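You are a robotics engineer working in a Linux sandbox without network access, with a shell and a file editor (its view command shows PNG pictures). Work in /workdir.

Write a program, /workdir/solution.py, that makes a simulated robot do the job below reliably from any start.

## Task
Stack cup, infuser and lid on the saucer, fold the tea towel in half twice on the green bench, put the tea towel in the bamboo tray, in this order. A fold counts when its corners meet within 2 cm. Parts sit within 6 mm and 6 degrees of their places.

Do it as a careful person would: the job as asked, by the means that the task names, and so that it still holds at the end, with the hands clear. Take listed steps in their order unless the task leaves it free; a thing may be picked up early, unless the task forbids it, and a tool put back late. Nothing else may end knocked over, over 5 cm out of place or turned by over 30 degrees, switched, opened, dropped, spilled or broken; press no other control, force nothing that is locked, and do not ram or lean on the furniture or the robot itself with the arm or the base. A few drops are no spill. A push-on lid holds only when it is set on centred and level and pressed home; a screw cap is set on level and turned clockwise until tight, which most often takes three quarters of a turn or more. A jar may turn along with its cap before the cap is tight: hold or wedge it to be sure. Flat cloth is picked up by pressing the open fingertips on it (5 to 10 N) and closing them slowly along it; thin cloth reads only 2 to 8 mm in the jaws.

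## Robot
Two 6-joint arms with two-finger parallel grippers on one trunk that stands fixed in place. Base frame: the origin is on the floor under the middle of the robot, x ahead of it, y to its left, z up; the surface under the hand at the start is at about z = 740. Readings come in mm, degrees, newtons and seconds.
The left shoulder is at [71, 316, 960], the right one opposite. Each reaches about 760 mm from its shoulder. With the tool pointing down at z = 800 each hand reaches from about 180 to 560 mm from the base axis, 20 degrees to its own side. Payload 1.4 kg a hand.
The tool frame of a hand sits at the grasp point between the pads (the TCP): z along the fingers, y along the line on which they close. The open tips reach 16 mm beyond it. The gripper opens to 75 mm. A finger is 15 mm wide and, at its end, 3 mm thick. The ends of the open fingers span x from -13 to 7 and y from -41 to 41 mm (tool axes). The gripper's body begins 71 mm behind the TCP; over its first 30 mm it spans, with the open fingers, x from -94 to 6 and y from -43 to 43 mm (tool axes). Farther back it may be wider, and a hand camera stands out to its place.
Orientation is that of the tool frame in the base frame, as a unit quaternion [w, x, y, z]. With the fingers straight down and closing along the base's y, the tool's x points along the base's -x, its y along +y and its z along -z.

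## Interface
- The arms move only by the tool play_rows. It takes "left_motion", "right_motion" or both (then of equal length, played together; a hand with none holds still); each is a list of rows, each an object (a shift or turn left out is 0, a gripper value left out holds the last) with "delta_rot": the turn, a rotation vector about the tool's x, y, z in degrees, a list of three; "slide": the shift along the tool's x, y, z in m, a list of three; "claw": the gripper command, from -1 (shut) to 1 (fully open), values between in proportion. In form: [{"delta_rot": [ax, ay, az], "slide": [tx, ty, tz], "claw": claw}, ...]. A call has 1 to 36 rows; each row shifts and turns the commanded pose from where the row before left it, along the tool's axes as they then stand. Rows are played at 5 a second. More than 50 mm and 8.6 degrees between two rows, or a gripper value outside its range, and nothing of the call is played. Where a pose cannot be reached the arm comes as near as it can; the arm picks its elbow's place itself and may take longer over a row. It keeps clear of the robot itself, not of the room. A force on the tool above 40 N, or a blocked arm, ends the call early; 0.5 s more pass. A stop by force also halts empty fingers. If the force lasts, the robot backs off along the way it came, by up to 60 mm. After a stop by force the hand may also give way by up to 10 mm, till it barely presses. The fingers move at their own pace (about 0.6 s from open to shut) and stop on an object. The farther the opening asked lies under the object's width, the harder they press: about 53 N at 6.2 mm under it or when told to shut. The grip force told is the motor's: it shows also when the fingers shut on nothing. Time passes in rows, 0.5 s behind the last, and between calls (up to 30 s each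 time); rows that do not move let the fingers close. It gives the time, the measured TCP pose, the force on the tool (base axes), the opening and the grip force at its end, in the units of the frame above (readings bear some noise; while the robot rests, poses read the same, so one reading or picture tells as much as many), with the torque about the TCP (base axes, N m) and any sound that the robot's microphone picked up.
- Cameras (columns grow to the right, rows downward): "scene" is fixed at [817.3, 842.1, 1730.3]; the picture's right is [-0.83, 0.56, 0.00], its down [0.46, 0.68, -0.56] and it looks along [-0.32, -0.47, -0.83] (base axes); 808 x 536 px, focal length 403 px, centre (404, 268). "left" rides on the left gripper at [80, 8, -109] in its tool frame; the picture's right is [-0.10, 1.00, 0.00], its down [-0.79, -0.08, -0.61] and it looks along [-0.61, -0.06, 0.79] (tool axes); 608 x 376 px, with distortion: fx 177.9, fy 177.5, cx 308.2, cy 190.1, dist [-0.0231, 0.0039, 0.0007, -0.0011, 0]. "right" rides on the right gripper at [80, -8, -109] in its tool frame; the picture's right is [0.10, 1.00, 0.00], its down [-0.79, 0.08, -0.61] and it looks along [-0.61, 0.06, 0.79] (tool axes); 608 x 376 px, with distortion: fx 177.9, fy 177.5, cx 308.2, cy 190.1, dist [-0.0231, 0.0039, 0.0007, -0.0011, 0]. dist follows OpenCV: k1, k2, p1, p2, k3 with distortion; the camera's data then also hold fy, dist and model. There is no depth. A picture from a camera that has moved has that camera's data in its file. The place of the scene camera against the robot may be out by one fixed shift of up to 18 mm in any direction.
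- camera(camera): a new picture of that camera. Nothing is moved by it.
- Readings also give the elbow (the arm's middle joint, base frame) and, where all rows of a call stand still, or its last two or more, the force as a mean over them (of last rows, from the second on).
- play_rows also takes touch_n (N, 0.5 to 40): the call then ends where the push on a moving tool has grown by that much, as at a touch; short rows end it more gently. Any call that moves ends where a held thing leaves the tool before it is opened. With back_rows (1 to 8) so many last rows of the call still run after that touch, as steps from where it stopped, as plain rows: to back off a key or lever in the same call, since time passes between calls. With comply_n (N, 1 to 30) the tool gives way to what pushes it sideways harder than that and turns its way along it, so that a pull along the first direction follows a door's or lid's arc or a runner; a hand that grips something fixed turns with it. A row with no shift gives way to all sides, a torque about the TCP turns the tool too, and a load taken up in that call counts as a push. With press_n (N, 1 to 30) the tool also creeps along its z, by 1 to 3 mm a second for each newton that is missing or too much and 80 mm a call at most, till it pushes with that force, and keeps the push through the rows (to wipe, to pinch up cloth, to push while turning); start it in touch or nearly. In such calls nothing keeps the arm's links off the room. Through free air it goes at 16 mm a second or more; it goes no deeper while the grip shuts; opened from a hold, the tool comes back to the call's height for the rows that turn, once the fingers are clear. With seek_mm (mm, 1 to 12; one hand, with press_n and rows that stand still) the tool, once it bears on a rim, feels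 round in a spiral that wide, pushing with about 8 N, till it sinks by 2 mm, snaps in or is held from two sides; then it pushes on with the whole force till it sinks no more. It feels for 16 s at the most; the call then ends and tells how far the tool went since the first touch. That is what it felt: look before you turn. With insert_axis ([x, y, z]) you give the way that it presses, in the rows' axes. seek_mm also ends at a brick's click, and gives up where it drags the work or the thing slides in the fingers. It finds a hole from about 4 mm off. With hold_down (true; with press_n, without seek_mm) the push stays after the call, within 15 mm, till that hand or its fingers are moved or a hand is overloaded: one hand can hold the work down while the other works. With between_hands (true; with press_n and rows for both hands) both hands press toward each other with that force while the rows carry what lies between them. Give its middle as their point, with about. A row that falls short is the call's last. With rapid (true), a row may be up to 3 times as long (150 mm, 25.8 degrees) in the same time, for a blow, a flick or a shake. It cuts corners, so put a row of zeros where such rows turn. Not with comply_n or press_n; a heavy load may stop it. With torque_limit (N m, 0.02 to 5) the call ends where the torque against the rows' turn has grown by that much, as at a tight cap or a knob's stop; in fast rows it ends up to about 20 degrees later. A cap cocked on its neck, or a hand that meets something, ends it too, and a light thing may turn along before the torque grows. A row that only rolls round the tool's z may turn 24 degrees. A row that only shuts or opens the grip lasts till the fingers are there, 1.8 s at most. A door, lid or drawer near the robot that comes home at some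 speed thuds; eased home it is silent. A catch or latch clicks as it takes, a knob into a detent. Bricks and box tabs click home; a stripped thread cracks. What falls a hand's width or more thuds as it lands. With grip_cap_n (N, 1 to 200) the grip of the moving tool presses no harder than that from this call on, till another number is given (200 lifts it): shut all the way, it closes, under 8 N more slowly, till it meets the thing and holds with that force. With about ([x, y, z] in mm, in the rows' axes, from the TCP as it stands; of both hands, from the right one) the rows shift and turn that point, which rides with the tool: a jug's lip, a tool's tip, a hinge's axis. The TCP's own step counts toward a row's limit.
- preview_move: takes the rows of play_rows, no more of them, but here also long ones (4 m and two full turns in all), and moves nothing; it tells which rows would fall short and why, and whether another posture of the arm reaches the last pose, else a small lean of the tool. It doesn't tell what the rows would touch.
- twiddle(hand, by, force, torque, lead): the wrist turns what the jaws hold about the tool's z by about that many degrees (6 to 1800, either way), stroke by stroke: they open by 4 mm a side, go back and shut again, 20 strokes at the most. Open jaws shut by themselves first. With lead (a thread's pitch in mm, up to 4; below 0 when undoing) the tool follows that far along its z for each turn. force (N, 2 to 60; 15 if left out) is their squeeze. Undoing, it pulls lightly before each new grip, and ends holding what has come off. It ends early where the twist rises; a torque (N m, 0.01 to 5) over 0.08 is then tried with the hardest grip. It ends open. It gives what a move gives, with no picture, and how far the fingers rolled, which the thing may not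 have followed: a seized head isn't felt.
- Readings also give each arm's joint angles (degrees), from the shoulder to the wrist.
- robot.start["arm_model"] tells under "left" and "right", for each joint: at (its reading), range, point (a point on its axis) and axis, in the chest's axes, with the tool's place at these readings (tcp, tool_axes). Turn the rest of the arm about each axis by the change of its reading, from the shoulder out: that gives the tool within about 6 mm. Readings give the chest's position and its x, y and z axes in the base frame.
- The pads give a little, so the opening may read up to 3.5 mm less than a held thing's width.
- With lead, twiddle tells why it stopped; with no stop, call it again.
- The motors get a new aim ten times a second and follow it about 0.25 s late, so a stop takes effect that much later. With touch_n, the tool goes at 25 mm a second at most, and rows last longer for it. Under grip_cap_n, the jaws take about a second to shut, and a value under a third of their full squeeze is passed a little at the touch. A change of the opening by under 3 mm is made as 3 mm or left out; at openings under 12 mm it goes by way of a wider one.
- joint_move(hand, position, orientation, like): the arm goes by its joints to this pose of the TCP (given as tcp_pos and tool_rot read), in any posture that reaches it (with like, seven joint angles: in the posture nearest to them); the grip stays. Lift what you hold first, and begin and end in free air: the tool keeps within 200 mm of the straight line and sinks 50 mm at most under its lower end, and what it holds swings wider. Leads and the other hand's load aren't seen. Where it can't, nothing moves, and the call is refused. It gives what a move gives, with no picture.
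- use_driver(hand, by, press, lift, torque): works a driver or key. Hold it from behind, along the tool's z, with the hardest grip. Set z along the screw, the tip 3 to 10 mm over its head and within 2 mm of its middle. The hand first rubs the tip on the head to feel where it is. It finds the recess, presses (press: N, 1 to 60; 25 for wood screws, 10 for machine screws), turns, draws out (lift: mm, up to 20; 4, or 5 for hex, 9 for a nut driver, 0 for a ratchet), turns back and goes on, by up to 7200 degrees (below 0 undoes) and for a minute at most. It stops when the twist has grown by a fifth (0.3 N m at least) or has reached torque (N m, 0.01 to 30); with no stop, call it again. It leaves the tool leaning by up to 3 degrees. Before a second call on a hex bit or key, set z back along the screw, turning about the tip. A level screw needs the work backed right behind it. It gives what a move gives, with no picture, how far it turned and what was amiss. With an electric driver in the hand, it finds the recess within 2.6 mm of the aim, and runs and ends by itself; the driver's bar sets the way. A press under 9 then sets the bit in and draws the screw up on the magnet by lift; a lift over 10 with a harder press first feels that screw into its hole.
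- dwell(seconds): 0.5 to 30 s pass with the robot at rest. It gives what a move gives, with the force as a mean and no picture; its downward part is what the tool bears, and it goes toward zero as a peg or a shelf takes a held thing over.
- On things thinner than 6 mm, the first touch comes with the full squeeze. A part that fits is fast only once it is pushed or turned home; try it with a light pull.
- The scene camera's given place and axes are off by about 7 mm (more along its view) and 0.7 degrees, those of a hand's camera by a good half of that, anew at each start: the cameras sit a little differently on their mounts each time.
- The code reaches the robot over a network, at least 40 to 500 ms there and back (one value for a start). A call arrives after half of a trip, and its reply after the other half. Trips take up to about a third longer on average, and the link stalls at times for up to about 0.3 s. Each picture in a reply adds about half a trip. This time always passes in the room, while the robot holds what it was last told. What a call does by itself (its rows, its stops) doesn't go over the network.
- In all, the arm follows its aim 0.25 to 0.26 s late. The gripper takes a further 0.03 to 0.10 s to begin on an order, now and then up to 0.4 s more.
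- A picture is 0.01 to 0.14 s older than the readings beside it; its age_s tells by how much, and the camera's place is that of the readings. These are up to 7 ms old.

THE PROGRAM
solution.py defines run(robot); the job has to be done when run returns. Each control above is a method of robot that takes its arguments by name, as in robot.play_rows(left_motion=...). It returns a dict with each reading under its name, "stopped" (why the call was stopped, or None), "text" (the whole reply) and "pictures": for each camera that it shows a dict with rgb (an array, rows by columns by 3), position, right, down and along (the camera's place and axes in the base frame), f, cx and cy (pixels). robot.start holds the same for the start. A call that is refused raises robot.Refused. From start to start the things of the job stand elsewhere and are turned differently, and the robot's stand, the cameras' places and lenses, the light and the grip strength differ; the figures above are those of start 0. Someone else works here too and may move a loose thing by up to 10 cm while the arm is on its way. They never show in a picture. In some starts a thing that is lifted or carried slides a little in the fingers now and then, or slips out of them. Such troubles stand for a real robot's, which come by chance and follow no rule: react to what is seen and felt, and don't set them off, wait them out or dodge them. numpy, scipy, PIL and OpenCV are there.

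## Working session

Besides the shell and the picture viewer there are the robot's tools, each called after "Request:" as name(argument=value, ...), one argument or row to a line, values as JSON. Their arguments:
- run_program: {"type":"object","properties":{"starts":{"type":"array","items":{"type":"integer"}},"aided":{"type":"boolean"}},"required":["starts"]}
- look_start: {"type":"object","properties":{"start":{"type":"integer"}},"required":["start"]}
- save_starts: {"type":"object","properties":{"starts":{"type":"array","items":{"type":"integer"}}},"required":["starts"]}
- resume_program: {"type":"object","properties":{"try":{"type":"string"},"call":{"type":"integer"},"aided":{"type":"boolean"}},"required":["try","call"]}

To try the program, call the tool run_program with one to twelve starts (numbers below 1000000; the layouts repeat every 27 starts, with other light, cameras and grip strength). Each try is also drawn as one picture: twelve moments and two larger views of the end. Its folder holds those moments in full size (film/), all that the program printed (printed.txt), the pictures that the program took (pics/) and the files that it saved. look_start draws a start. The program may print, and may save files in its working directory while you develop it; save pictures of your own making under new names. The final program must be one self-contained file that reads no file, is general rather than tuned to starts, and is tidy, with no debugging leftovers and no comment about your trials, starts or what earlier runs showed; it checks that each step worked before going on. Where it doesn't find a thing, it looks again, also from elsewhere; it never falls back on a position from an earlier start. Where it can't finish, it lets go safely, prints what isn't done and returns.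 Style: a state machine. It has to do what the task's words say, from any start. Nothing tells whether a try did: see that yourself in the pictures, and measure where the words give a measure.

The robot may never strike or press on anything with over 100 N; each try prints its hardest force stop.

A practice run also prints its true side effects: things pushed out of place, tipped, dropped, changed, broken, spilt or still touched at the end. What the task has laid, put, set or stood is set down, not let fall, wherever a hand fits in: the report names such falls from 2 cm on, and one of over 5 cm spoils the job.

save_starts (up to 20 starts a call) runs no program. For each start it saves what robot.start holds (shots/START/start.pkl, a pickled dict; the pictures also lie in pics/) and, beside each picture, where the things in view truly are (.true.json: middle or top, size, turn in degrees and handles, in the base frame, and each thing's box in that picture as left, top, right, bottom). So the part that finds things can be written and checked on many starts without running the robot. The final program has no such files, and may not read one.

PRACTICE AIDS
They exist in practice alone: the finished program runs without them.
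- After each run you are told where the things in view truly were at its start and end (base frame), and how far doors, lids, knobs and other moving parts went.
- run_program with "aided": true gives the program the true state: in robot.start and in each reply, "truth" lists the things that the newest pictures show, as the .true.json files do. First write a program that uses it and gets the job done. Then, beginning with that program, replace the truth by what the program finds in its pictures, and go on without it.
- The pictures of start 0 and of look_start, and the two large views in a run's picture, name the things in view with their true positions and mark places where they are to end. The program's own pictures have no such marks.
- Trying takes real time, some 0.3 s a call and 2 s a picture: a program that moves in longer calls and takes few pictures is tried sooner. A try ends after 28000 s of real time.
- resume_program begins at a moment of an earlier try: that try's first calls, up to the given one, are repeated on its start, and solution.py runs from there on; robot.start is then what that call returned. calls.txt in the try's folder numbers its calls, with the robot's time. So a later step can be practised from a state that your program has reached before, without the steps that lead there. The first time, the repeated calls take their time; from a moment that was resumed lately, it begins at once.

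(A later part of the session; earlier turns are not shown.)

```bash
cd /workdir; cat src/e_body.py src/h_job.py; for d in runs/131_*; do echo $d; cut -c1-230 $d/notes.txt | grep -E "ledge|FOUND|side|corner|PINCHED|hang|BITTEN|END|pressed"; done
```

```text
# ---------------------------------------------------------------------------- moving and looking

ROW_TIME = 0.2
ROWS_PER_CALL = 36
JOINT_SPEED = 55.0


class Trouble(Exception):
    """A step did not go as planned."""


class Block(namedtuple("Block", "middle half rounding top")):
    """Something to keep clear of: a box with rounded sides that reaches up to a height."""

    def gaps(self, some):
        aside = norm(np.maximum(abs(some[:, :2] - self.middle[:2]) - self.half, 0)) - self.rounding
        above = some[:, 2] - self.top
        outside = np.hypot(np.maximum(aside, 0), np.maximum(above, 0))
        return outside + np.minimum(np.maximum(aside, above), 0) - some[:, 3]


BENCH_BLOCK = Block(np.zeros(2), 5000.0, 0.0, BENCH_Z)
TRUNK_BLOCKS = [Block(BEAM.mean(0), np.ptp(BEAM, axis=0)[:2] / 2, 0.0, BEAM[:, 2].max()),
                *(Block(SHOULDER[hand], 0.0, 52.0, 1000.0) for hand in HANDS)]


def room_for(hand, pose, opening, blocks, fingers=True):
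    """How far the hand and its wrist keep from the trunk and from these blocks."""
    some = balls(hand, pose, opening)[0 if fingers else 2 * len(FINGER_BALLS):TOOL_BALLS + 3]
    return min(block.gaps(some).min() for block in blocks + TRUNK_BLOCKS)


def swing(hand, start, goal, arch, count):
    """Poses on the way from start to goal by the joints, with the arm raised midway by arch."""
    q0, q1 = inverse(hand, start)[0], inverse(hand, goal)[0]
    path = []
    for t in np.linspace(0, 1, count + 1)[1:-1]:
        lift = arch * np.sin(np.pi * t) ** 0.7 * np.array([0, -1, 0, 0.5, 0, 0])
        q = np.clip(q0 + (q1 - q0) * t + lift, JOINT_LOW + 3, JOINT_HIGH - 3)
        path.append(forward(hand, q)[0])
    return path + [goal]


def claw(opening):
    return float(np.clip(2 * opening / FULL_OPENING - 1, -1, 1))


def row(start, end, opening=None):
    """The row that leads from one pose to the next."""
    step = start.inverse() @ end
    grip = {} if opening is None else {"claw": claw(opening)}
    return {"slide": (step.p / 1000).tolist(), "delta_rot": turn_of(step.R).tolist(), **grip}


def camera_pose(data):
    u, _, v = np.linalg.svd(np.c_[data["right"], data["down"], data["along"]])
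    return Pose(np.array(data["position"], float), u @ v)


class Body:
    """Both arms and all cameras, spoken to in the corrected frame."""

    def __init__(self, robot):
        self.robot, self.state = robot, robot.start
        self.chroma = {}
        pictures = robot.start["pictures"]
        scene = Picture(pictures["scene"], camera_pose(pictures["scene"]))
        scene.hide_beam()
        self.calibration = Calibration(find_bench(scene))
        for name in ("scene",) + HANDS:
            self.develop(name, pictures[name])

    def read(self, hand):
        w, x, y, z = self.state[hand + "_tool_rot"]
        return Pose(np.array(self.state[hand + "_tcp_pos"], float),
                    Rotation.from_quat([x, y, z, w]).as_matrix())

    def pose(self, hand):
        return self.calibration.true_pose(hand, self.read(hand))

    def opening(self, hand):
        return self.state[hand + "_width"]

    def reaches(self, hand, pose, spare=17.0):
        return in_reach(hand, pose, spare - 25) and in_reach(
            hand, self.calibration.read_pose(hand, pose), spare)

    def look(self, name):
        return self.develop(name, self.robot.camera(camera=name)["pictures"][name])

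    def develop(self, name, data):
        """Make a Picture of a camera's data, and learn from it where that camera is."""
        calibration, read = self.calibration, camera_pose(data)
        if name != "scene":
            read = Pose(self.read(name).p, read.R @ CAMERA_MOUNT[name].R.T)
        pose = calibration.camera(name, read)(calibration.x[calibration.PART[name]])
        picture = Picture(data, pose, self.chroma.get(name))
        self.chroma[name] = picture.bench_chroma
        if name != "scene":
            if self.opening(name) > FULL_OPENING - 2 and not calibration.knows_mount(name):
                calibration.fit_fingers(name, picture, self.opening(name))
            picture.hide_hand(calibration.mount(name), self.opening(name))
        picture.hide_beam()
        for hand in HANDS:
            if hand != name:
                picture.hide_balls(balls(hand, self.pose(hand), self.opening(hand)))
        calibration.fit_bench(name, read, picture)
        return picture

    def play(self, rows, **options):
        """Play rows of equal length for one hand or both. Returns why they stopped early."""
        for first in range(0, len(next(iter(rows.values()))), ROWS_PER_CALL):
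            motions = {hand + "_motion": some[first:first + ROWS_PER_CALL]
                       for hand, some in rows.items()}
            self.state = self.robot.play_rows(**motions, **options)
            if self.state["stopped"]:
                return self.state["stopped"]
            if "out of reach" in self.state["text"]:
                return "out of reach"
        return None

    def reads(self, paths):
        """The paths as the arms would read them, each from where its hand stands."""
        return {hand: [self.read(hand)] + [self.calibration.read_pose(hand, pose) for pose in path]
                for hand, path in paths.items()}

    def can(self, paths):
        """Whether the robot would get through these waypoints without meeting itself."""
        motions = {hand + "_motion": [row(a, b) for a, b in zip(poses, poses[1:])]
                   for hand, poses in self.reads(paths).items()}
        return "fall short" not in self.robot.preview_move(**motions)["text"]

    def move(self, paths, speed=200.0, spin=38.0, opening=None, **options):
        """Lead the hands through their waypoints, in step with each other."""
        reads = self.reads(paths)
        twists = {hand: np.array([a.twist_to(b) for a, b in zip(poses, poses[1:])])
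                  for hand, poses in reads.items()}
        seconds = 1e-3
        for hand, poses in reads.items():
            joints = np.diff([inverse(hand, pose)[0] for pose in poses], axis=0)
            seconds = np.maximum(seconds, np.max([norm(twists[hand][:, :3]) / speed,
                                                  norm(twists[hand][:, 3:]) / spin,
                                                  abs(joints).max(1) / JOINT_SPEED], axis=0))
        clock = np.r_[0, np.cumsum(seconds)]
        ticks = np.linspace(0, clock[-1], 1 + int(np.ceil(clock[-1] / ROW_TIME)))
        progress = np.interp(ticks, clock, np.arange(len(clock)))
        legs = np.minimum(progress.astype(int), len(seconds) - 1)
        rows = {}
        for hand, poses in reads.items():
            steps = [poses[k].nudged((t - k) * twists[hand][k]) for t, k in zip(progress, legs)]
            rows[hand] = [row(a, b, opening) for a, b in zip(steps, steps[1:])]
        return self.play(rows, **options)

    def lead(self, paths, **options):
        """Move, and take an early stop for trouble."""
        stopped = self.move(paths, **options)
        if stopped:
            raise Trouble(f"the arm stopped ({stopped})")

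    def settle(self, goals, tolerance=1.0, tries=3):
        """Work off what sag and friction have left between the hands and their goals."""
        for _ in range(tries):
            off = {hand: [goal] for hand, goal in goals.items()
                   if norm(self.pose(hand).p - goal.p) > tolerance}
            if not off or self.move(off, speed=60.0):
                return

    def way_for(self, goals, blocks):
        """Swings to these goals, in an arch that is as high as it has to be; None if there is none."""
        for arch in (0, 6, 12, 20, 30, 42):
            paths = {hand: swing(hand, self.pose(hand), goal, arch, 12)
                     for hand, goal in goals.items()}
            rooms = [[room_for(hand, pose, self.opening(hand), blocks + [BENCH_BLOCK])
                      for pose in [self.pose(hand)] + path] for hand, path in paths.items()]
            clear = all(min(room) >= min(25, room[0] - 2, room[-1] - 2) for room in rooms)
            if clear and self.can(paths):
                return paths
        return None

    def travel(self, goals, blocks, opening=None):
        """Swing empty hands to their goals: together if they can, else one after the other."""
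        for hands in [list(goals)] + [[hand] for hand in goals if len(goals) > 1]:
            paths = self.way_for({hand: goals[hand] for hand in hands}, blocks)
            if paths:
                self.lead(paths, opening=opening)
                rest = {hand: goal for hand, goal in goals.items() if hand not in hands}
                return rest and self.travel(rest, blocks, opening)
        raise Trouble("no free way for the arm")

    def step(self, shifts, speed=150.0):
        """Shift the hands, drawing them in where an arm would else come to be stretched out."""
        paths = {}
        for hand, shift in shifts.items():
            pose = self.pose(hand).shifted(shift)
            beyond = inverse(hand, self.calibration.read_pose(hand, pose))[1] + 10
            paths[hand] = [pose.shifted(-max(0, beyond) * towards(bearing(hand, pose.p)))]
        return self.move(paths, speed)

    def withdraw(self, hands=HANDS):
        """Take the hands up and to their own sides."""
        for aside, up in ((0, 45), (50, 70)) if hands else ():
            self.step({hand: [0, aside * SIDE[hand], up] for hand in hands})

    def grip(self, hands, opening, pace=12.0, **options):
        """Open or shut the fingers by so many mm a row."""
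        for _ in range(5):
            count = max(2, int(max(abs(self.opening(hand) - opening) for hand in hands) / pace))
            rows = {hand: [{"claw": claw(width), "delta_rot": [0, 0, 0.02 * (-1) ** k]} for k, width
                           in enumerate(np.linspace(self.opening(hand), opening, count + 1)[1:])]
                    + [{}] * 2 for hand in hands}
            if not self.play(rows, **options):
                return


# ---------------------------------------------------------------------------- the job

TRIES = 4
LOOKOUTS = ((300, 980, 0, 0), (400, 950, 15, 28), (350, 1000, -20, 15), (330, 930, 35, 20))


class Job:
    """The state machine: each state does one step, checks it and returns the next state."""

    def __init__(self, robot):
        self.body = Body(robot)
        self.stacker = Stacker(self.body)
        self.folder = Folder(self.body, self.stacker)
        self.counts = Counter()
        self.undone = ["stack the tea set", "fold the towel twice", "put the towel in the tray"]

    def once_more(self, what, limit=TRIES):
        """Count a repetition of something, and tell whether it is still within its limit."""
        key = what, self.stacker.stacked, self.folder.folds
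        self.counts[key] += 1
        return self.counts[key] < limit

    def run(self, state):
        while state:
            note("state", state.__name__)
            try:
                state = state()
            except (Trouble, self.body.robot.Refused) as trouble:
                print(f"{state.__name__}: {trouble}")
                state = self.recover()
        for step in self.undone:
            print("not done:", step)

    def recover(self):
        """Let go of what is held. Returns the state that looks anew, or None to give up."""
        try:
            if self.stacker.held is not None:
                self.stacker.put_back()
            if self.folder.grasps is not None:
                self.folder.put_down()
            self.body.withdraw([hand for hand in HANDS if self.body.pose(hand).p[2] < BENCH_Z + 150])
        except (Trouble, self.body.robot.Refused) as trouble:
            print("could not let go:", trouble)
            return None
        if not self.once_more("trouble"):
            return None
        return self.find_parts if self.stacker.stacked < len(STACK) else self.find_towel

    def look_out(self, x, z, yaw, tilt):
        self.body.travel({hand: Pose(np.array([x, 300 * SIDE[hand], z]), pointing_down(yaw * SIDE[hand], tilt))
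                          for hand in HANDS}, self.folder.blocks(), FULL_OPENING)
        return [self.body.look(hand) for hand in HANDS]

    def find_parts(self):
        first = self.counts["trouble", self.stacker.stacked, 0]
        pictures = [self.body.look("scene")]
        for k in (first, first + 1):
            pictures += self.look_out(*LOOKOUTS[k % len(LOOKOUTS)])[:1]
        self.stacker.find_all(pictures)
        return self.take_part

    def take_part(self):
        self.stacker.take()
        return self.seat_part

    def seat_part(self):
        self.stacker.seat()
        return self.check_part

    def check_part(self):
        if not self.stacker.sits_well():
            if not self.once_more("seat", 2):
                raise Trouble(f"the {self.stacker.base.name} does not sit well")
            self.stacker.stacked -= 1
        if self.stacker.stacked < len(STACK):
            return self.take_part
        self.undone.remove("stack the tea set")
        return self.find_towel

    def find_towel(self):
        folder = self.folder
        folder.survey(30.0 * self.counts["trouble", len(STACK), folder.folds])
        note("!FOUND", folder.folds, folder.towel)
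        if folder.folds:
            return self.check_fold
        if folder.shift_needed().any() and self.once_more("slide"):
            return self.slide_towel
        return self.first_fold

    def slide_towel(self):
        self.folder.slide(self.folder.shift_needed())
        return self.find_towel

    def first_fold(self):
        self.folder.pinch_first()
        self.folder.lay_first()
        return self.find_towel

    def check_fold(self):
        if not self.folder.lies_folded():
            print("the towel's corners may not meet")
        if self.folder.folds == 1:
            return self.second_fold
        if "fold the towel twice" in self.undone:
            self.undone.remove("fold the towel twice")
        return self.move_towel

    def second_fold(self):
        self.folder.pinch_second()
        self.folder.lay_second()
        return self.find_towel

    def move_towel(self):
        self.folder.bite()
        self.folder.put_in_tray()
        return self.check_tray

    def check_tray(self):
        self.folder.survey()
        if self.folder.lies_in_tray():
            self.undone.remove("put the towel in the tray")
        return None


def run(robot):
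    job = Job(robot)
    job.run(job.find_parts)
runs/131_start17
[9 6] !FOUND 0 [380,-3] yaw 1.4 d[310,309] w[460,459] || [[232,-233,741],[542,-227,741],[530,231,741],[216,222,743]] top 752.0
[20 17] pressed [-0.2,0.8,3.6] [0.2,0.5,2.2]
[27 23] !FOUND 0 [456,-3] yaw 1.6 d[317,317] w[455,455] || [[305,-232,741],[621,-226,741],[606,232,741],[292,220,743]] top 743.0
[39 36] pressed [-0.3,0.0,3.7] [4.7,1.4,3.5]
[43 44] PINCHED [2.4,1.8] [3.5,-3.7] 38.72 [463,0] yaw 3.1 d[318,319] w[416,418] || err [[-2,0],[1,1],[3,-2],[0,0]] top 757.0
[45 50] hang [2.4,1.8]
[55 60] !ledge 0.63 1.20 [322.1,41.5,764.7] [569.0,-21.2,764.1] || HALF [-2,-4,2] [-4,-7,0] yaw -14.3 at [[248,-129,741],[554,-205,741]] top 776.0
[60 63] !ledge 0.54 1.40 [322.5,45.6,763.3] [569.2,-15.8,763.6] || HALF [-2,-4,2] [-4,-6,0] yaw -14.0 at [[248,-129,741],[554,-204,741]] top 774.0
[64 66] !ledge 1.16 1.81 [322.7,47.5,764.5] [570.0,-13.9,763.8] || HALF [-2,-4,2] [-3,-4,1] yaw -13.8 at [[248,-129,741],[554,-204,741]] top 775.0
[69 68] !ledge 1.12 2.12 [323.1,50.9,764.3] [570.3,-9.9,763.8] || HALF [-2,0,1] [-3,-1,1] yaw -13.9 at [[248,-129,741],[554,-204,741]] top 775.0
[74 72] !ledge 1.01 2.10 [323.7,53.3,763.7] [570.5,-9.0,762.2] || HALF [-1,2,1] [-3,1,2] yaw -13.8 at [[248,-129,741],[554,-204,741]] top 774.0
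[79 74] !ledge 4.35 3.99 [325.2,56.7,764.2] [572.6,-4.8,765.5] || HALF [-2,7,1] [-2,6,2] yaw -13.9 at [[248,-129,741],[554,-204,741]] top 777.0
[89 84] !FOUND 1 [425,-56] yaw -13.1 d[320,321] w[226,227] || HALF [-2,7,1] [-4,6,2] yaw -13.2 at [[247,-130,741],[555,-202,741]] top 752.0
[95 90] side left -4.84 [448.1,52.5,740.0]
[95 90] side right -3.95 [398.9,-162.8,740.0]
[100 97] pressed [0.2,-0.8,1.6] [2.0,2.0,-0.4]
[101 97] corner 0.46 [399.7,-165.6,740.2]
[105 107] PINCHED [3.9,3.6] [-1.3,1.0] 31.25 [429,-53] yaw -12.4 d[296,289] w[222,219] || HALF [-2,7,1] [3,9,1] yaw -12.3 at [[267,-133,741],[543,-195,741]] top 767.0
[107 111] hang [2.4,3.3]
[118 127] !FOUND 2 [411,-56] yaw 0.5 d[159,161] w[219,219] || GAP 19.0 [[-7,8,-2],[2,2,2],[3,-8,0],[2,-1,-1]] at [488,-156,743] top 768.0
[129 139] pressed [-1.0,0.1,-3.7]
[130 144] !BITTEN 3.60 || GAP 37.6 [[-6,3,-12],[11,-3,20],[-1,1,-2],[-5,-1,-6]] at [456,-126,760] top 780.0
[132 148] hang 3.60
[139 162] !END || GAP 23.0 [[6,5,-10],[1,-4,4],[-9,-3,5],[2,3,0]] at [291,-437,756] top 772.0
runs/131_start31
[9 5] !FOUND 0 [385,-201] yaw 1.5 d[311,311] w[461,461] || [[235,-433,741],[546,-427,741],[534,31,741],[220,21,743]] top 752.0
[21 16] pressed [2.8,-4.8,1.7] [7.1,-0.6,3.3]
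[28 22] !FOUND 0 [464,-185] yaw 2.9 d[320,315] w[455,454] || [[318,-420,741],[633,-406,741],[608,52,741],[296,34,743]] top 745.0
[40 34] pressed [5.5,-4.0,3.2] [4.8,-0.1,3.1]
[44 41] PINCHED [2.3,2.3] [6.6,-4.0] 46.15 [468,-186] yaw 3.4 d[323,321] w[400,419] || err [[-10,11],[-2,0],[2,-1],[-1,-3]] top 758.0
[57 48] hang [2.1,2.3]
[67 58] !ledge -0.47 -1.50 [337.9,-24.5,766.3] [549.7,-154.0,762.5] || HALF [-4,4,1] [-4,-9,0] yaw -32.4 at [[211,-165,741],[480,-329,741]] top 778.0
[72 61] !ledge 0.50 0.50 [341.0,-22.0,763.9] [551.6,-150.0,763.7] || HALF [-4,4,1] [-2,-6,0] yaw -32.3 at [[211,-164,741],[480,-328,741]] top 775.0
[77 63] !ledge 0.88 1.08 [341.4,-19.2,762.6] [552.0,-148.9,762.9] || HALF [-3,3,1] [-1,-3,0] yaw -31.9 at [[211,-164,741],[480,-328,741]] top 775.0
[82 66] !ledge 1.46 2.51 [344.7,-16.3,764.0] [553.9,-146.5,762.6] || HALF [-2,3,1] [0,0,2] yaw -31.8 at [[212,-164,741],[480,-328,741]] top 775.0
[87 68] !ledge 1.83 2.37 [345.1,-14.0,764.2] [556.0,-143.0,764.4] || HALF [-1,5,2] [0,4,2] yaw -31.6 at [[212,-164,741],[480,-328,741]] top 776.0
[92 71] !ledge 3.25 4.51 [347.1,-11.4,764.5] [558.4,-140.4,764.2] || HALF [0,7,2] [0,7,2] yaw -31.6 at [[212,-163,741],[480,-328,741]] top 776.0
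[97 73] !ledge 5.26 5.51 [348.6,-8.3,763.8] [558.0,-140.9,764.9] || HALF [-1,10,2] [0,8,2] yaw -31.8 at [[212,-163,741],[481,-328,741]] top 777.0
[107 82] !FOUND 1 [407,-146] yaw -30.4 d[321,316] w[226,240] || HALF [-1,10,2] [0,8,2] yaw -31.8 at [[212,-163,741],[481,-328,741]] top 756.0
[113 86] side left -5.52 [462.3,-54.0,740.0]
[113 86] side right -3.81 [346.1,-244.7,740.0]
[119 94] pressed [1.1,-1.6,-0.2] [-0.2,0.7,-0.9]
[120 94] corner 1.72 [343.7,-248.0,739.2]
[126 100] pressed [-1.0,0.2,-0.6] [1.7,0.0,-0.5]
[127 100] corner 0.29 [345.7,-247.5,739.6]
[131 113] PINCHED [3.6,4.7] [-2.9,6.1] 29.11 [409,-148] yaw -30.6 d[301,290] w[225,223] || HALF [-1,10,1] [4,11,1] yaw -30.8 at [[230,-172,741],[474,-319,741]] top 767.0
[133 117] hang [1.8,4.4]
[144 131] !FOUND 2 [411,-142] yaw 0.5 d[157,169] w[243,236] || GAP 22.0 [[-12,7,-1],[3,2,2],[4,-7,1],[4,-1,-1]] at [486,-251,742] top 764.0
[154 140] pressed [-0.5,0.0,-4.5]
[155 145] !BITTEN 3.90 || GAP 45.0 [[-12,0,-15],[15,-1,21],[-1,0,-1],[-1,1,-5]] at [455,-221,757] top 778.0
[157 149] hang 3.90
[164 164] !END || GAP 28.2 [[12,8,-7],[0,-11,8],[-11,-5,4],[0,7,-4]] at [298,-626,753] top 784.0
runs/131_start34
[9 6] !FOUND 0 [436,56] yaw 6.0 d[305,313] w[459,459] || [[308,-187,741],[616,-155,741],[568,300,741],[256,265,743]] top 752.0
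[19 18] pressed [3.9,-0.4,3.0] [2.8,2.3,2.1]
[26 23] !FOUND 0 [460,52] yaw 5.5 d[315,319] w[454,457] || [[326,-187,741],[639,-159,741],[595,297,741],[279,264,743]] top 743.0
[38 37] pressed [1.3,-0.3,2.6] [7.2,2.9,2.7]
[42 44] PINCHED [2.2,2.2] [3.1,-7.2] 44.31 [468,55] yaw 6.7 d[311,318] w[416,410] || err [[0,1],[-3,7],[4,-2],[1,-1]] top 757.0
[44 50] hang [2.2,2.2]
[54 61] !ledge -0.09 1.77 [319.5,79.4,765.1] [569.9,14.9,763.3] || HALF [4,-7,0] [3,1,1] yaw -14.7 at [[241,-91,741],[546,-176,741]] top 777.0
[59 64] !ledge 0.37 2.69 [319.4,82.7,763.1] [569.4,20.6,760.2] || HALF [3,-5,1] [3,2,1] yaw -14.6 at [[241,-91,741],[546,-175,741]] top 776.0
[64 68] !ledge 0.98 2.70 [321.3,85.2,763.4] [571.8,24.9,764.0] || HALF [5,-1,2] [3,7,1] yaw -14.5 at [[241,-91,741],[547,-175,741]] top 775.0
[69 71] !ledge 1.33 4.03 [322.4,87.8,763.5] [572.5,27.3,764.0] || HALF [6,0,2] [3,8,1] yaw -14.6 at [[241,-91,741],[547,-175,741]] top 776.0
[74 74] !ledge 1.81 5.82 [321.5,92.3,763.2] [569.8,26.1,760.1] || HALF [4,3,2] [3,9,1] yaw -14.5 at [[240,-91,741],[546,-174,741]] top 776.0
[79 78] !ledge 2.82 5.70 [323.3,92.8,764.7] [571.8,26.0,762.6] || HALF [3,5,2] [3,9,1] yaw -14.9 at [[241,-90,741],[546,-174,741]] top 777.0
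[89 87] !FOUND 1 [424,-23] yaw -15.2 d[321,323] w[228,226] || HALF [4,5,2] [3,10,1] yaw -14.8 at [[240,-90,741],[546,-174,741]] top 753.0
[95 93] side left -4.66 [449.9,86.8,740.0]
[95 93] side right -3.90 [395.3,-131.2,740.0]
[101 101] pressed [0.4,0.4,0.4] [1.3,1.7,-1.1]
[102 101] corner 1.11 [395.1,-134.2,739.4]
[106 107] pressed [-0.4,-0.0,0.3] [2.9,2.4,-0.1]
[107 107] corner -1.88 [397.9,-131.9,740.2]
[111 112] pressed [0.6,0.2,0.4] [2.2,1.8,-0.1]
[112 112] corner -1.35 [399.2,-133.3,740.1]
[116 118] pressed [-0.5,-0.2,0.4] [1.3,1.2,-0.7]
[117 118] corner 0.90 [399.9,-134.5,739.4]
[121 126] PINCHED [5.0,3.4] [-6.4,6.9] 31.72 [427,-22] yaw -13.1 d[293,293] w[226,222] || HALF [0,6,2] [6,11,1] yaw -13.0 at [[266,-101,741],[537,-166,741]] top 767.0
[123 131] hang [4.2,3.1]
[134 146] !FOUND 2 [418,-18] yaw 3.9 d[160,159] w[221,239] || GAP 15.4 [[-10,0,-2],[3,5,2],[5,-2,1],[1,-2,-1]] at [496,-123,743] top 757.0
[146 159] pressed [1.6,0.9,-5.3]
[147 164] !BITTEN 3.60 || GAP 36.0 [[-9,-4,-5],[11,-2,20],[2,3,-2],[-5,3,-12]] at [464,-93,755] top 775.0
[149 168] hang 3.60
[156 183] !END || GAP 22.1 [[2,10,4],[3,-10,6],[-6,-9,-4],[1,8,-6]] at [278,-380,752] top 784.0
runs/131_start45
[9 5] !FOUND 0 [393,-106] yaw 2.7 d[310,309] w[458,456] || [[249,-339,741],[559,-327,741],[538,130,741],[224,115,743]] top 752.0
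[19 14] pressed [3.0,-2.1,2.3] [3.0,0.6,2.6]
[26 20] !FOUND 0 [458,-96] yaw 2.6 d[318,315] w[454,456] || [[311,-329,741],[627,-316,741],[604,142,741],[291,124,743]] top 744.0
[37 30] pressed [1.5,1.5,3.4] [4.5,0.4,3.2]
[41 43] PINCHED [1.9,2.4] [5.3,0.3] 40.61 [465,-95] yaw 3.3 d[319,320] w[417,418] || err [[-2,1],[1,1],[1,-1],[-2,3]] top 757.0
[43 47] hang [1.9,2.4]
[53 57] !ledge 2.03 2.73 [321.0,30.9,764.3] [567.5,-34.7,761.5] || HALF [-1,-1,2] [-3,-3,1] yaw -14.6 at [[244,-145,741],[552,-223,741]] top 776.0
[58 60] !ledge 1.91 2.24 [321.5,32.3,763.9] [568.8,-31.0,762.6] || HALF [-1,-1,2] [-4,-2,1] yaw -14.5 at [[245,-145,741],[552,-223,741]] top 776.0
[63 62] !ledge 2.15 2.21 [322.7,35.1,763.6] [569.4,-28.0,764.2] || HALF [0,1,2] [-2,0,2] yaw -14.3 at [[246,-145,741],[552,-222,741]] top 776.0
[68 64] !ledge 3.08 2.19 [323.2,37.8,764.2] [570.6,-25.7,763.8] || HALF [0,4,2] [-2,3,2] yaw -14.4 at [[246,-145,741],[552,-222,741]] top 776.0
[73 67] !ledge 5.12 6.22 [323.9,41.1,764.1] [570.8,-22.5,763.5] || HALF [0,6,2] [-2,7,2] yaw -14.2 at [[246,-145,741],[552,-223,741]] top 776.0
[83 75] !FOUND 1 [426,-70] yaw -13.5 d[318,319] w[228,238] || HALF [0,6,2] [-2,7,2] yaw -14.2 at [[245,-145,741],[552,-223,741]] top 752.0
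[89 80] side left -3.68 [450.6,34.8,740.0]
[89 80] side right -4.26 [397.7,-181.6,740.0]
[95 87] pressed [0.9,-0.5,0.3] [3.6,2.1,-0.3]
[96 87] corner -0.28 [400.0,-184.3,740.1]
[100 90] PINCHED [2.9,3.4] [2.0,1.0] 28.88 [427,-70] yaw -13.6 d[297,290] w[224,221] || HALF [-1,8,1] [1,8,2] yaw -13.9 at [[263,-148,741],[541,-217,741]] top 768.0
[102 94] hang [2.9,3.1]
[113 109] !FOUND 2 [416,-71] yaw -0.4 d[159,156] w[225,231] || GAP 15.7 [[-10,3,-1],[1,1,3],[5,-3,0],[4,0,-1]] at [485,-187,742] top 756.0
[125 119] pressed [-0.0,-0.5,-4.0]
[126 124] !BITTEN 4.10 || GAP 17.0 [[-7,-5,-2],[5,1,7],[4,3,2],[-3,2,-8]] at [456,-152,752] top 773.0
[128 128] hang 3.80
[135 141] !END || GAP 20.1 [[4,11,-1],[-1,-7,4],[-5,-7,-1],[3,3,-1]] at [289,-527,747] top 777.0
```

```bash
cd /workdir; free -g | head -2; cat /tmp/f.py /tmp/r.py /tmp/k.py; grep -n "FINGERTIP\|^TIP\|def pointing_down" -A3 src/a_geometry.py | head -60; cat src/d_outlines.py; grep -h "hang\|FOUND 2" runs/128_*/notes.txt runs/129_*/notes.txt runs/106_*/notes.txt| cut -c1-200
```

```text
               total        used        free      shared  buff/cache   available
Mem:               3           0           3           0           0           3
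# f RUNS cams tags cols : full (flipped) hand pictures, scene crops
import sys,glob;sys.path.insert(0,'/workdir/dev')
from tutil import *
ims=[]
for run in sys.argv[1].split(','):
    d=pickle.load(open(sorted(glob.glob(f'/workdir/runs/{run}*/data.pkl'),key=len)[0],'rb'))
    for p in d['pics']:
        if p['cam'][0] not in sys.argv[2] or p['tag'] not in sys.argv[3].split(','): continue
        im=np.clip(np.array(p['rgb'])*1.3,0,255).astype(np.uint8);t=tr(p['truth']).get('tea towel') if p['truth'] else None
        c=Picture(p,campose(p)).project(np.array([t['centre']]))[0].astype(int) if t else np.array([300,188])
        w,h=(72,54) if p['cam']=='scene' else (140,105) if p['cam']=='right' else (92,69)
        c=np.clip(c,0,[im.shape[1],im.shape[0]])
        im=np.pad(im,((200,200),(200,200),(0,0)))[c[1]+200-h:c[1]+200+h,c[0]+200-w:c[0]+200+w]
        if p['cam']!='scene': im=im[::-1,::-1]
        im=cv2.resize(np.ascontiguousarray(im),(300,225),interpolation=cv2.INTER_CUBIC)
        cv2.putText(im,f"{run} {p['cam'][0]}{p['call']} {p['tag']}",(5,14),0,.45,(255,255,0),1);ims.append(im)
grid(ims,int(sys.argv[4]))
# r RUNS tags cols : right camera, zoom on the fingertips
import sys,glob;sys.path.insert(0,'/workdir/dev')
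from tutil import *
ims=[]
for run in sys.argv[1].split(','):
    d=pickle.load(open(sorted(glob.glob(f'/workdir/runs/{run}*/data.pkl'),key=len)[0],'rb'))
    for p in d['pics']:
        if p['cam']!='right' or p['tag'] not in sys.argv[2].split(','): continue
        im=np.clip(np.array(p['rgb'])*1.5,0,255).astype(np.uint8)[::-1,::-1][125:255,220:380]
        im=cv2.resize(np.ascontiguousarray(im),(400,325),interpolation=cv2.INTER_CUBIC)
        cv2.putText(im,f"{run} {p['cam'][0]}{p['call']} {p['tag']}",(5,14),0,.45,(255,255,0),1);ims.append(im)
grid(ims,int(sys.argv[3]))
# k RUNS : half, pinched, folded views
import sys,glob;sys.path.insert(0,'/workdir/dev')
from tutil import *
ims=[]
for run in sys.argv[1].split(','):
    d=pickle.load(open(sorted(glob.glob(f'/workdir/runs/{run}*/data.pkl'),key=len)[0],'rb'));P=d['pics']
    i=max(k for k,p in enumerate(P) if p['tag']=='corner' and p['cam']=='left')
    j=min(k for k,p in enumerate(P) if p['tag']=='BITTEN')
    for p,box in ((P[i],(130,330,190,430)),(P[i+1],(130,330,190,430)),(P[j-2],(90,330,150,450)),(P[-2],None)):
        im=np.clip(np.array(p['rgb'])*1.25,0,255).astype(np.uint8)
        if box: im=im[::-1,::-1][box[0]:box[1],box[2]:box[3]]
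        else:
            t=tr(p['truth']).get('tea towel');c=Picture(p,campose(p)).project(np.array([t['centre']]))[0].astype(int)
            im=np.pad(im,((100,100),(100,100),(0,0)))[c[1]+25:c[1]+175,c[0]+10:c[0]+190][::-1,::-1]
        im=cv2.resize(np.ascontiguousarray(im),(360,300),interpolation=cv2.INTER_CUBIC)
        cv2.putText(im,f"{run} {p['cam'][0]}{p['call']}",(5,14),0,.45,(255,255,0),1);ims.append(im)
grid(ims,4)
74:def pointing_down(yaw=0.0, tilt=0.0, lean=0.0):
75-    """Tool axes with the fingers down, swung forward by tilt and sideways by lean."""
76-    return rot_z(yaw) @ rot_y(180 - tilt) @ rot_x(lean)
77-
--
127:TIP = 16.0
128-FULL_OPENING = 75.0
129-CAMERA_MOUNT = {
130-    hand: Pose(np.array([80.0, 7.9 * side, -109.5]),


# ---------------------------------------------------------------------------- the towel and the tray

CHECK_PERIOD = 39.5
TRAY_HEIGHT, TRAY_FLOOR = 30.0, 5.0


class Outline:
    """A flat thing with four corners: near right, far right, far left, near left."""

    def __init__(self, corners):
        self.corners = corners
        self.middle = corners.mean(0)
        self.depths = norm(corners[[1, 2]] - corners[[0, 3]])
        self.widths = norm(corners[[3, 2]] - corners[[0, 1]])
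        self.size = np.array([self.depths.mean(), self.widths.mean()])
        self.ahead = unit(np.cross(corners[2] + corners[3] - corners[0] - corners[1], UP)
                          + corners[1] + corners[2] - corners[0] - corners[3])
        self.yaw = heading(self.ahead)

    @classmethod
    def find(cls, pictures, bench, colour, thickness, mark=None):
        """The largest patch of a colour on the bench, if need be near pixels of a second one."""
        plan = Plan(bench.p, BENCH_HALF - 4, 4.0)
        patch = plan.mean(pictures, colour, thickness / 2) > 0.5
        if mark:
            marks = cv2.blur(plan.mean(pictures, mark, thickness / 2), (13, 13))
            patch &= marks > 0.12
        patch = cv2.morphologyEx(patch.astype(np.uint8), cv2.MORPH_CLOSE, np.ones((3, 3)))
        patch = cv2.morphologyEx(patch, cv2.MORPH_OPEN, np.ones((7, 7)))
        _, labels, stats, _ = cv2.connectedComponentsWithStats(patch)
        areas = stats[1:, cv2.CC_STAT_AREA] * plan.cell ** 2
        if not (areas > 8000).any():
            return None
        box = cv2.boxPoints(cv2.minAreaRect(
            plan.xy[labels == 1 + np.argmax(areas)].astype(np.float32)))
        order = np.argsort([wrap(heading(corner - box.mean(0))) for corner in box])
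        corners = np.array([at(corner, 0) for corner in box[order]])
        turns = [cls(np.roll(corners, k, axis=0)) for k in range(4)]
        return min(turns, key=lambda turned: abs(turned.yaw)).fit(pictures, colour, thickness, 12)

    def fit(self, pictures, colour, thickness, spread):
        """The outline, with corners that may be off by about so much, refined on its edges."""
        steps = np.linspace(0.08, 0.92, 22)[:, None, None]
        shares = ((1 - steps) * np.eye(4) + steps * np.roll(np.eye(4), 1, axis=1)).reshape(-1, 4)
        sides = np.tile(np.roll(self.corners, -1, axis=0) - self.corners, (len(steps), 1))

        def moved(shifts):
            return self.corners + np.c_[shifts.reshape(4, 2), np.zeros(4)]

        def rim(picture, shifts):
            points = shares @ moved(shifts)
            averted = np.cross(sides, picture.pose.p - points)[:, 2] > 0
            return points + thickness * averted[:, None] * UP

        def residuals(shifts):
            return np.concatenate([
                ((picture.project(rim(picture, shifts)[rows]) - pixels) * normal).sum(1)
                for picture, (rows, pixels, normal) in zip(pictures, found)])

        shifts = np.zeros(8)
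        for reach, scale in ((8, 3.0), (5, 1.5), (3, 1.0)):
            found = [picture.edges(rim(picture, shifts), rim(picture, shifts) + unit(sides), reach,
                                   getattr(picture, colour)) for picture in pictures]
            if sum(len(edges[0]) for edges in found) < 15:
                break
            shifts = robust_fit(residuals, shifts, 0, np.eye(8) / spread ** 2, scale)[0]
        return Outline(moved(shifts))

    def stays(self, pictures, height):
        """Whether the pictures show next to no bare bench within the outline."""
        inner = np.array([self.point(*shares[:2]) for shares in rectangle(1 - 28 / self.size)])
        points = np.vstack([outline(inner, 10.0)[0] + z * UP for z in (0, height)])
        bare = sum(picture.sees(points) * (sample(picture.green, picture.project(points)) - 0.5)
                   for picture in pictures)
        return np.sum(bare > 0.1) < 14

    def point(self, ahead, left):
        """The point so far ahead of and to the left of the middle, by shares of the half sides."""
        weights = np.prod(1 + rectangle([ahead, left])[:, :2], axis=1) / 4
        return weights @ self.corners

    def side(self, ahead, left):
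        """A point of the right or left side, and the way inward from it."""
        return self.point(ahead, left), unit(self.point(ahead, -left) - self.point(ahead, left))


def cross_section(picture, origin, inward):
    """Look across the towel's side near a point of it.

    Returns how far inward of that point the side lies, and how far inward of the side the
    check of the top layer is at its lightest, which is None where too little is in view."""
    depths = np.arange(-35.0, 100.0)
    grid = origin + np.arange(-40, 40, 2)[:, None, None] * np.cross(inward, UP) + depths[:, None] * inward
    pixels = picture.project(grid + 2 * UP)
    rgb, clear = sample(picture.rgb, pixels), sample(picture.clear, pixels) > 0.99
    inside = rgb[clear & (depths > 20)]
    if len(inside) < 300 or clear[:, abs(depths) < 25].sum(0).min() < 6:
        raise Trouble("the towel's side is not in view")
    neither_white_nor_blue = np.linalg.svd(inside, full_matrices=False)[2][2]
    bench = (clear * (rgb @ neither_white_nor_blue)).sum(0) / (clear.sum(0) + 1e-6)
    bench /= np.median(bench[10:20])
    border = 18 + np.argmax(bench[18:] < 0.5)
    edge = depths[border - 8] - 0.5 + bench[border - 8:border + 8].sum()
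    weights = np.clip(np.minimum(depths - edge - 12, edge + 66 - depths), 0, 8)
    rows = clear[:, weights > 0].all(1)
    if rows.sum() < 8:
        return edge, None
    angles = 2 * np.pi * (depths - edge) / CHECK_PERIOD
    waves = np.c_[np.cos(angles), np.sin(angles), np.ones(len(depths)), depths] * weights[:, None]
    wave = np.linalg.lstsq(waves, weights * rgb[rows, :, 0].mean(0), rcond=None)[0]
    return edge, heading(wave) / 360 * CHECK_PERIOD
[44 59] hang [2.3,2.3]
[142 172] hang [2.6,3.3]
[153 189] !FOUND 2 [409,-82] yaw 3.5 d[161,163] w[218,236] || GAP 22.9 [[-11,8,-2],[1,0,2],[7,-6,0],[3,-1,-2]] at [488,-184,742] top 761.0
[168 213] hang 4.00
[47 65] hang [2.2,2.2]
[111 146] hang [4.1,3.3]
[122 162] !FOUND 2 [414,-15] yaw 1.6 d[158,157] w[222,237] || GAP 12.9 [[-6,3,-2],[2,1,2],[5,-3,0],[0,-2,0]] at [488,-128,744] top 755.0
[137 189] hang 4.10
[47 60] hang [2.0,2.0]
[127 149] hang [4.0,2.0]
[53 43] hang [2.4,2.0]
[96 87] hang [2.7,2.7]
[107 106] !FOUND 2 [428,-114] yaw -1.3 d[157,156] w[252,240] || GAP 21.5 [[-8,11,-1],[3,-1,2],[3,-8,0],[3,-2,-1]] at [501,-235,742] top 771.0
[121 128] hang 4.80
[119 92] hang [2.9,2.3]
[28 27] hang [2.0,2.4]
[108 92] hang [2.4,2.4]
[119 106] !FOUND 2 [439,-9] yaw 1.2 d[234,196] w[253,242] || [[448,-126,741],[483,-128,741],[550,-28,741],[375,-3,741]] top 788.0
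[132 114] !FOUND 2 [412,-22] yaw 0.2 d[160,162] w[221,226] || [[448,-126,741],[484,-129,741],[550,-28,741],[375,-3,741]] top 788.0
[145 130] hang 4.00
[145 152] hang [2.1,2.4]
[190 206] hang [2.4,2.7]
[201 226] !FOUND 2 [413,-75] yaw -1.2 d[158,158] w[227,213] || GAP 19.5 [[-8,7,-2],[6,7,4],[1,-10,0],[1,-5,-2]] at [485,-177,744] top 776.0
[216 246] !hang 3.60 || [[336,-160,779],[393,-30,1024],[383,-38,1017],[385,-37,1013]] top 1034.0
[147 149] hang [2.0,2.3]
[224 225] hang [2.6,2.9]
[235 240] !FOUND 2 [412,-62] yaw 3.8 d[158,158] w[226,239] || GAP 16.2 [[-10,4,-1],[6,3,1],[1,-5,1],[4,-3,0]] at [490,-172,742] top 759.0
[248 263] !hang 3.60 || [[298,-68,753],[382,-33,1026],[374,-39,1032],[379,-36,1027]] top 1037.0
```

```bash
cd /workdir; grep -n "FINGERTIP" src/*.py | head; python3 /tmp/k.py 131_start17,131_start31,131_start34,131_start45,128_start5
```

```text
src/f_stack.py:9:FINGERTIP = np.array([[7.0, 0, TIP], [-8.0, 0, TIP]])
src/f_stack.py:18:    lowest = (FINGERTIP @ R.T)[:, 2].min()
src/g_towel.py:330:            poses[hand] = Pose(origin + (edge + insets[hand]) * inward - R @ FINGERTIP[0], R)
src/g_towel.py:348:            picture, corner = self.look("right")[0], body.pose("right").apply(FINGERTIP[0])
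src/g_towel.py:355:            poses = {**poses, "right": Pose(aim - R @ FINGERTIP[0], R)}
```

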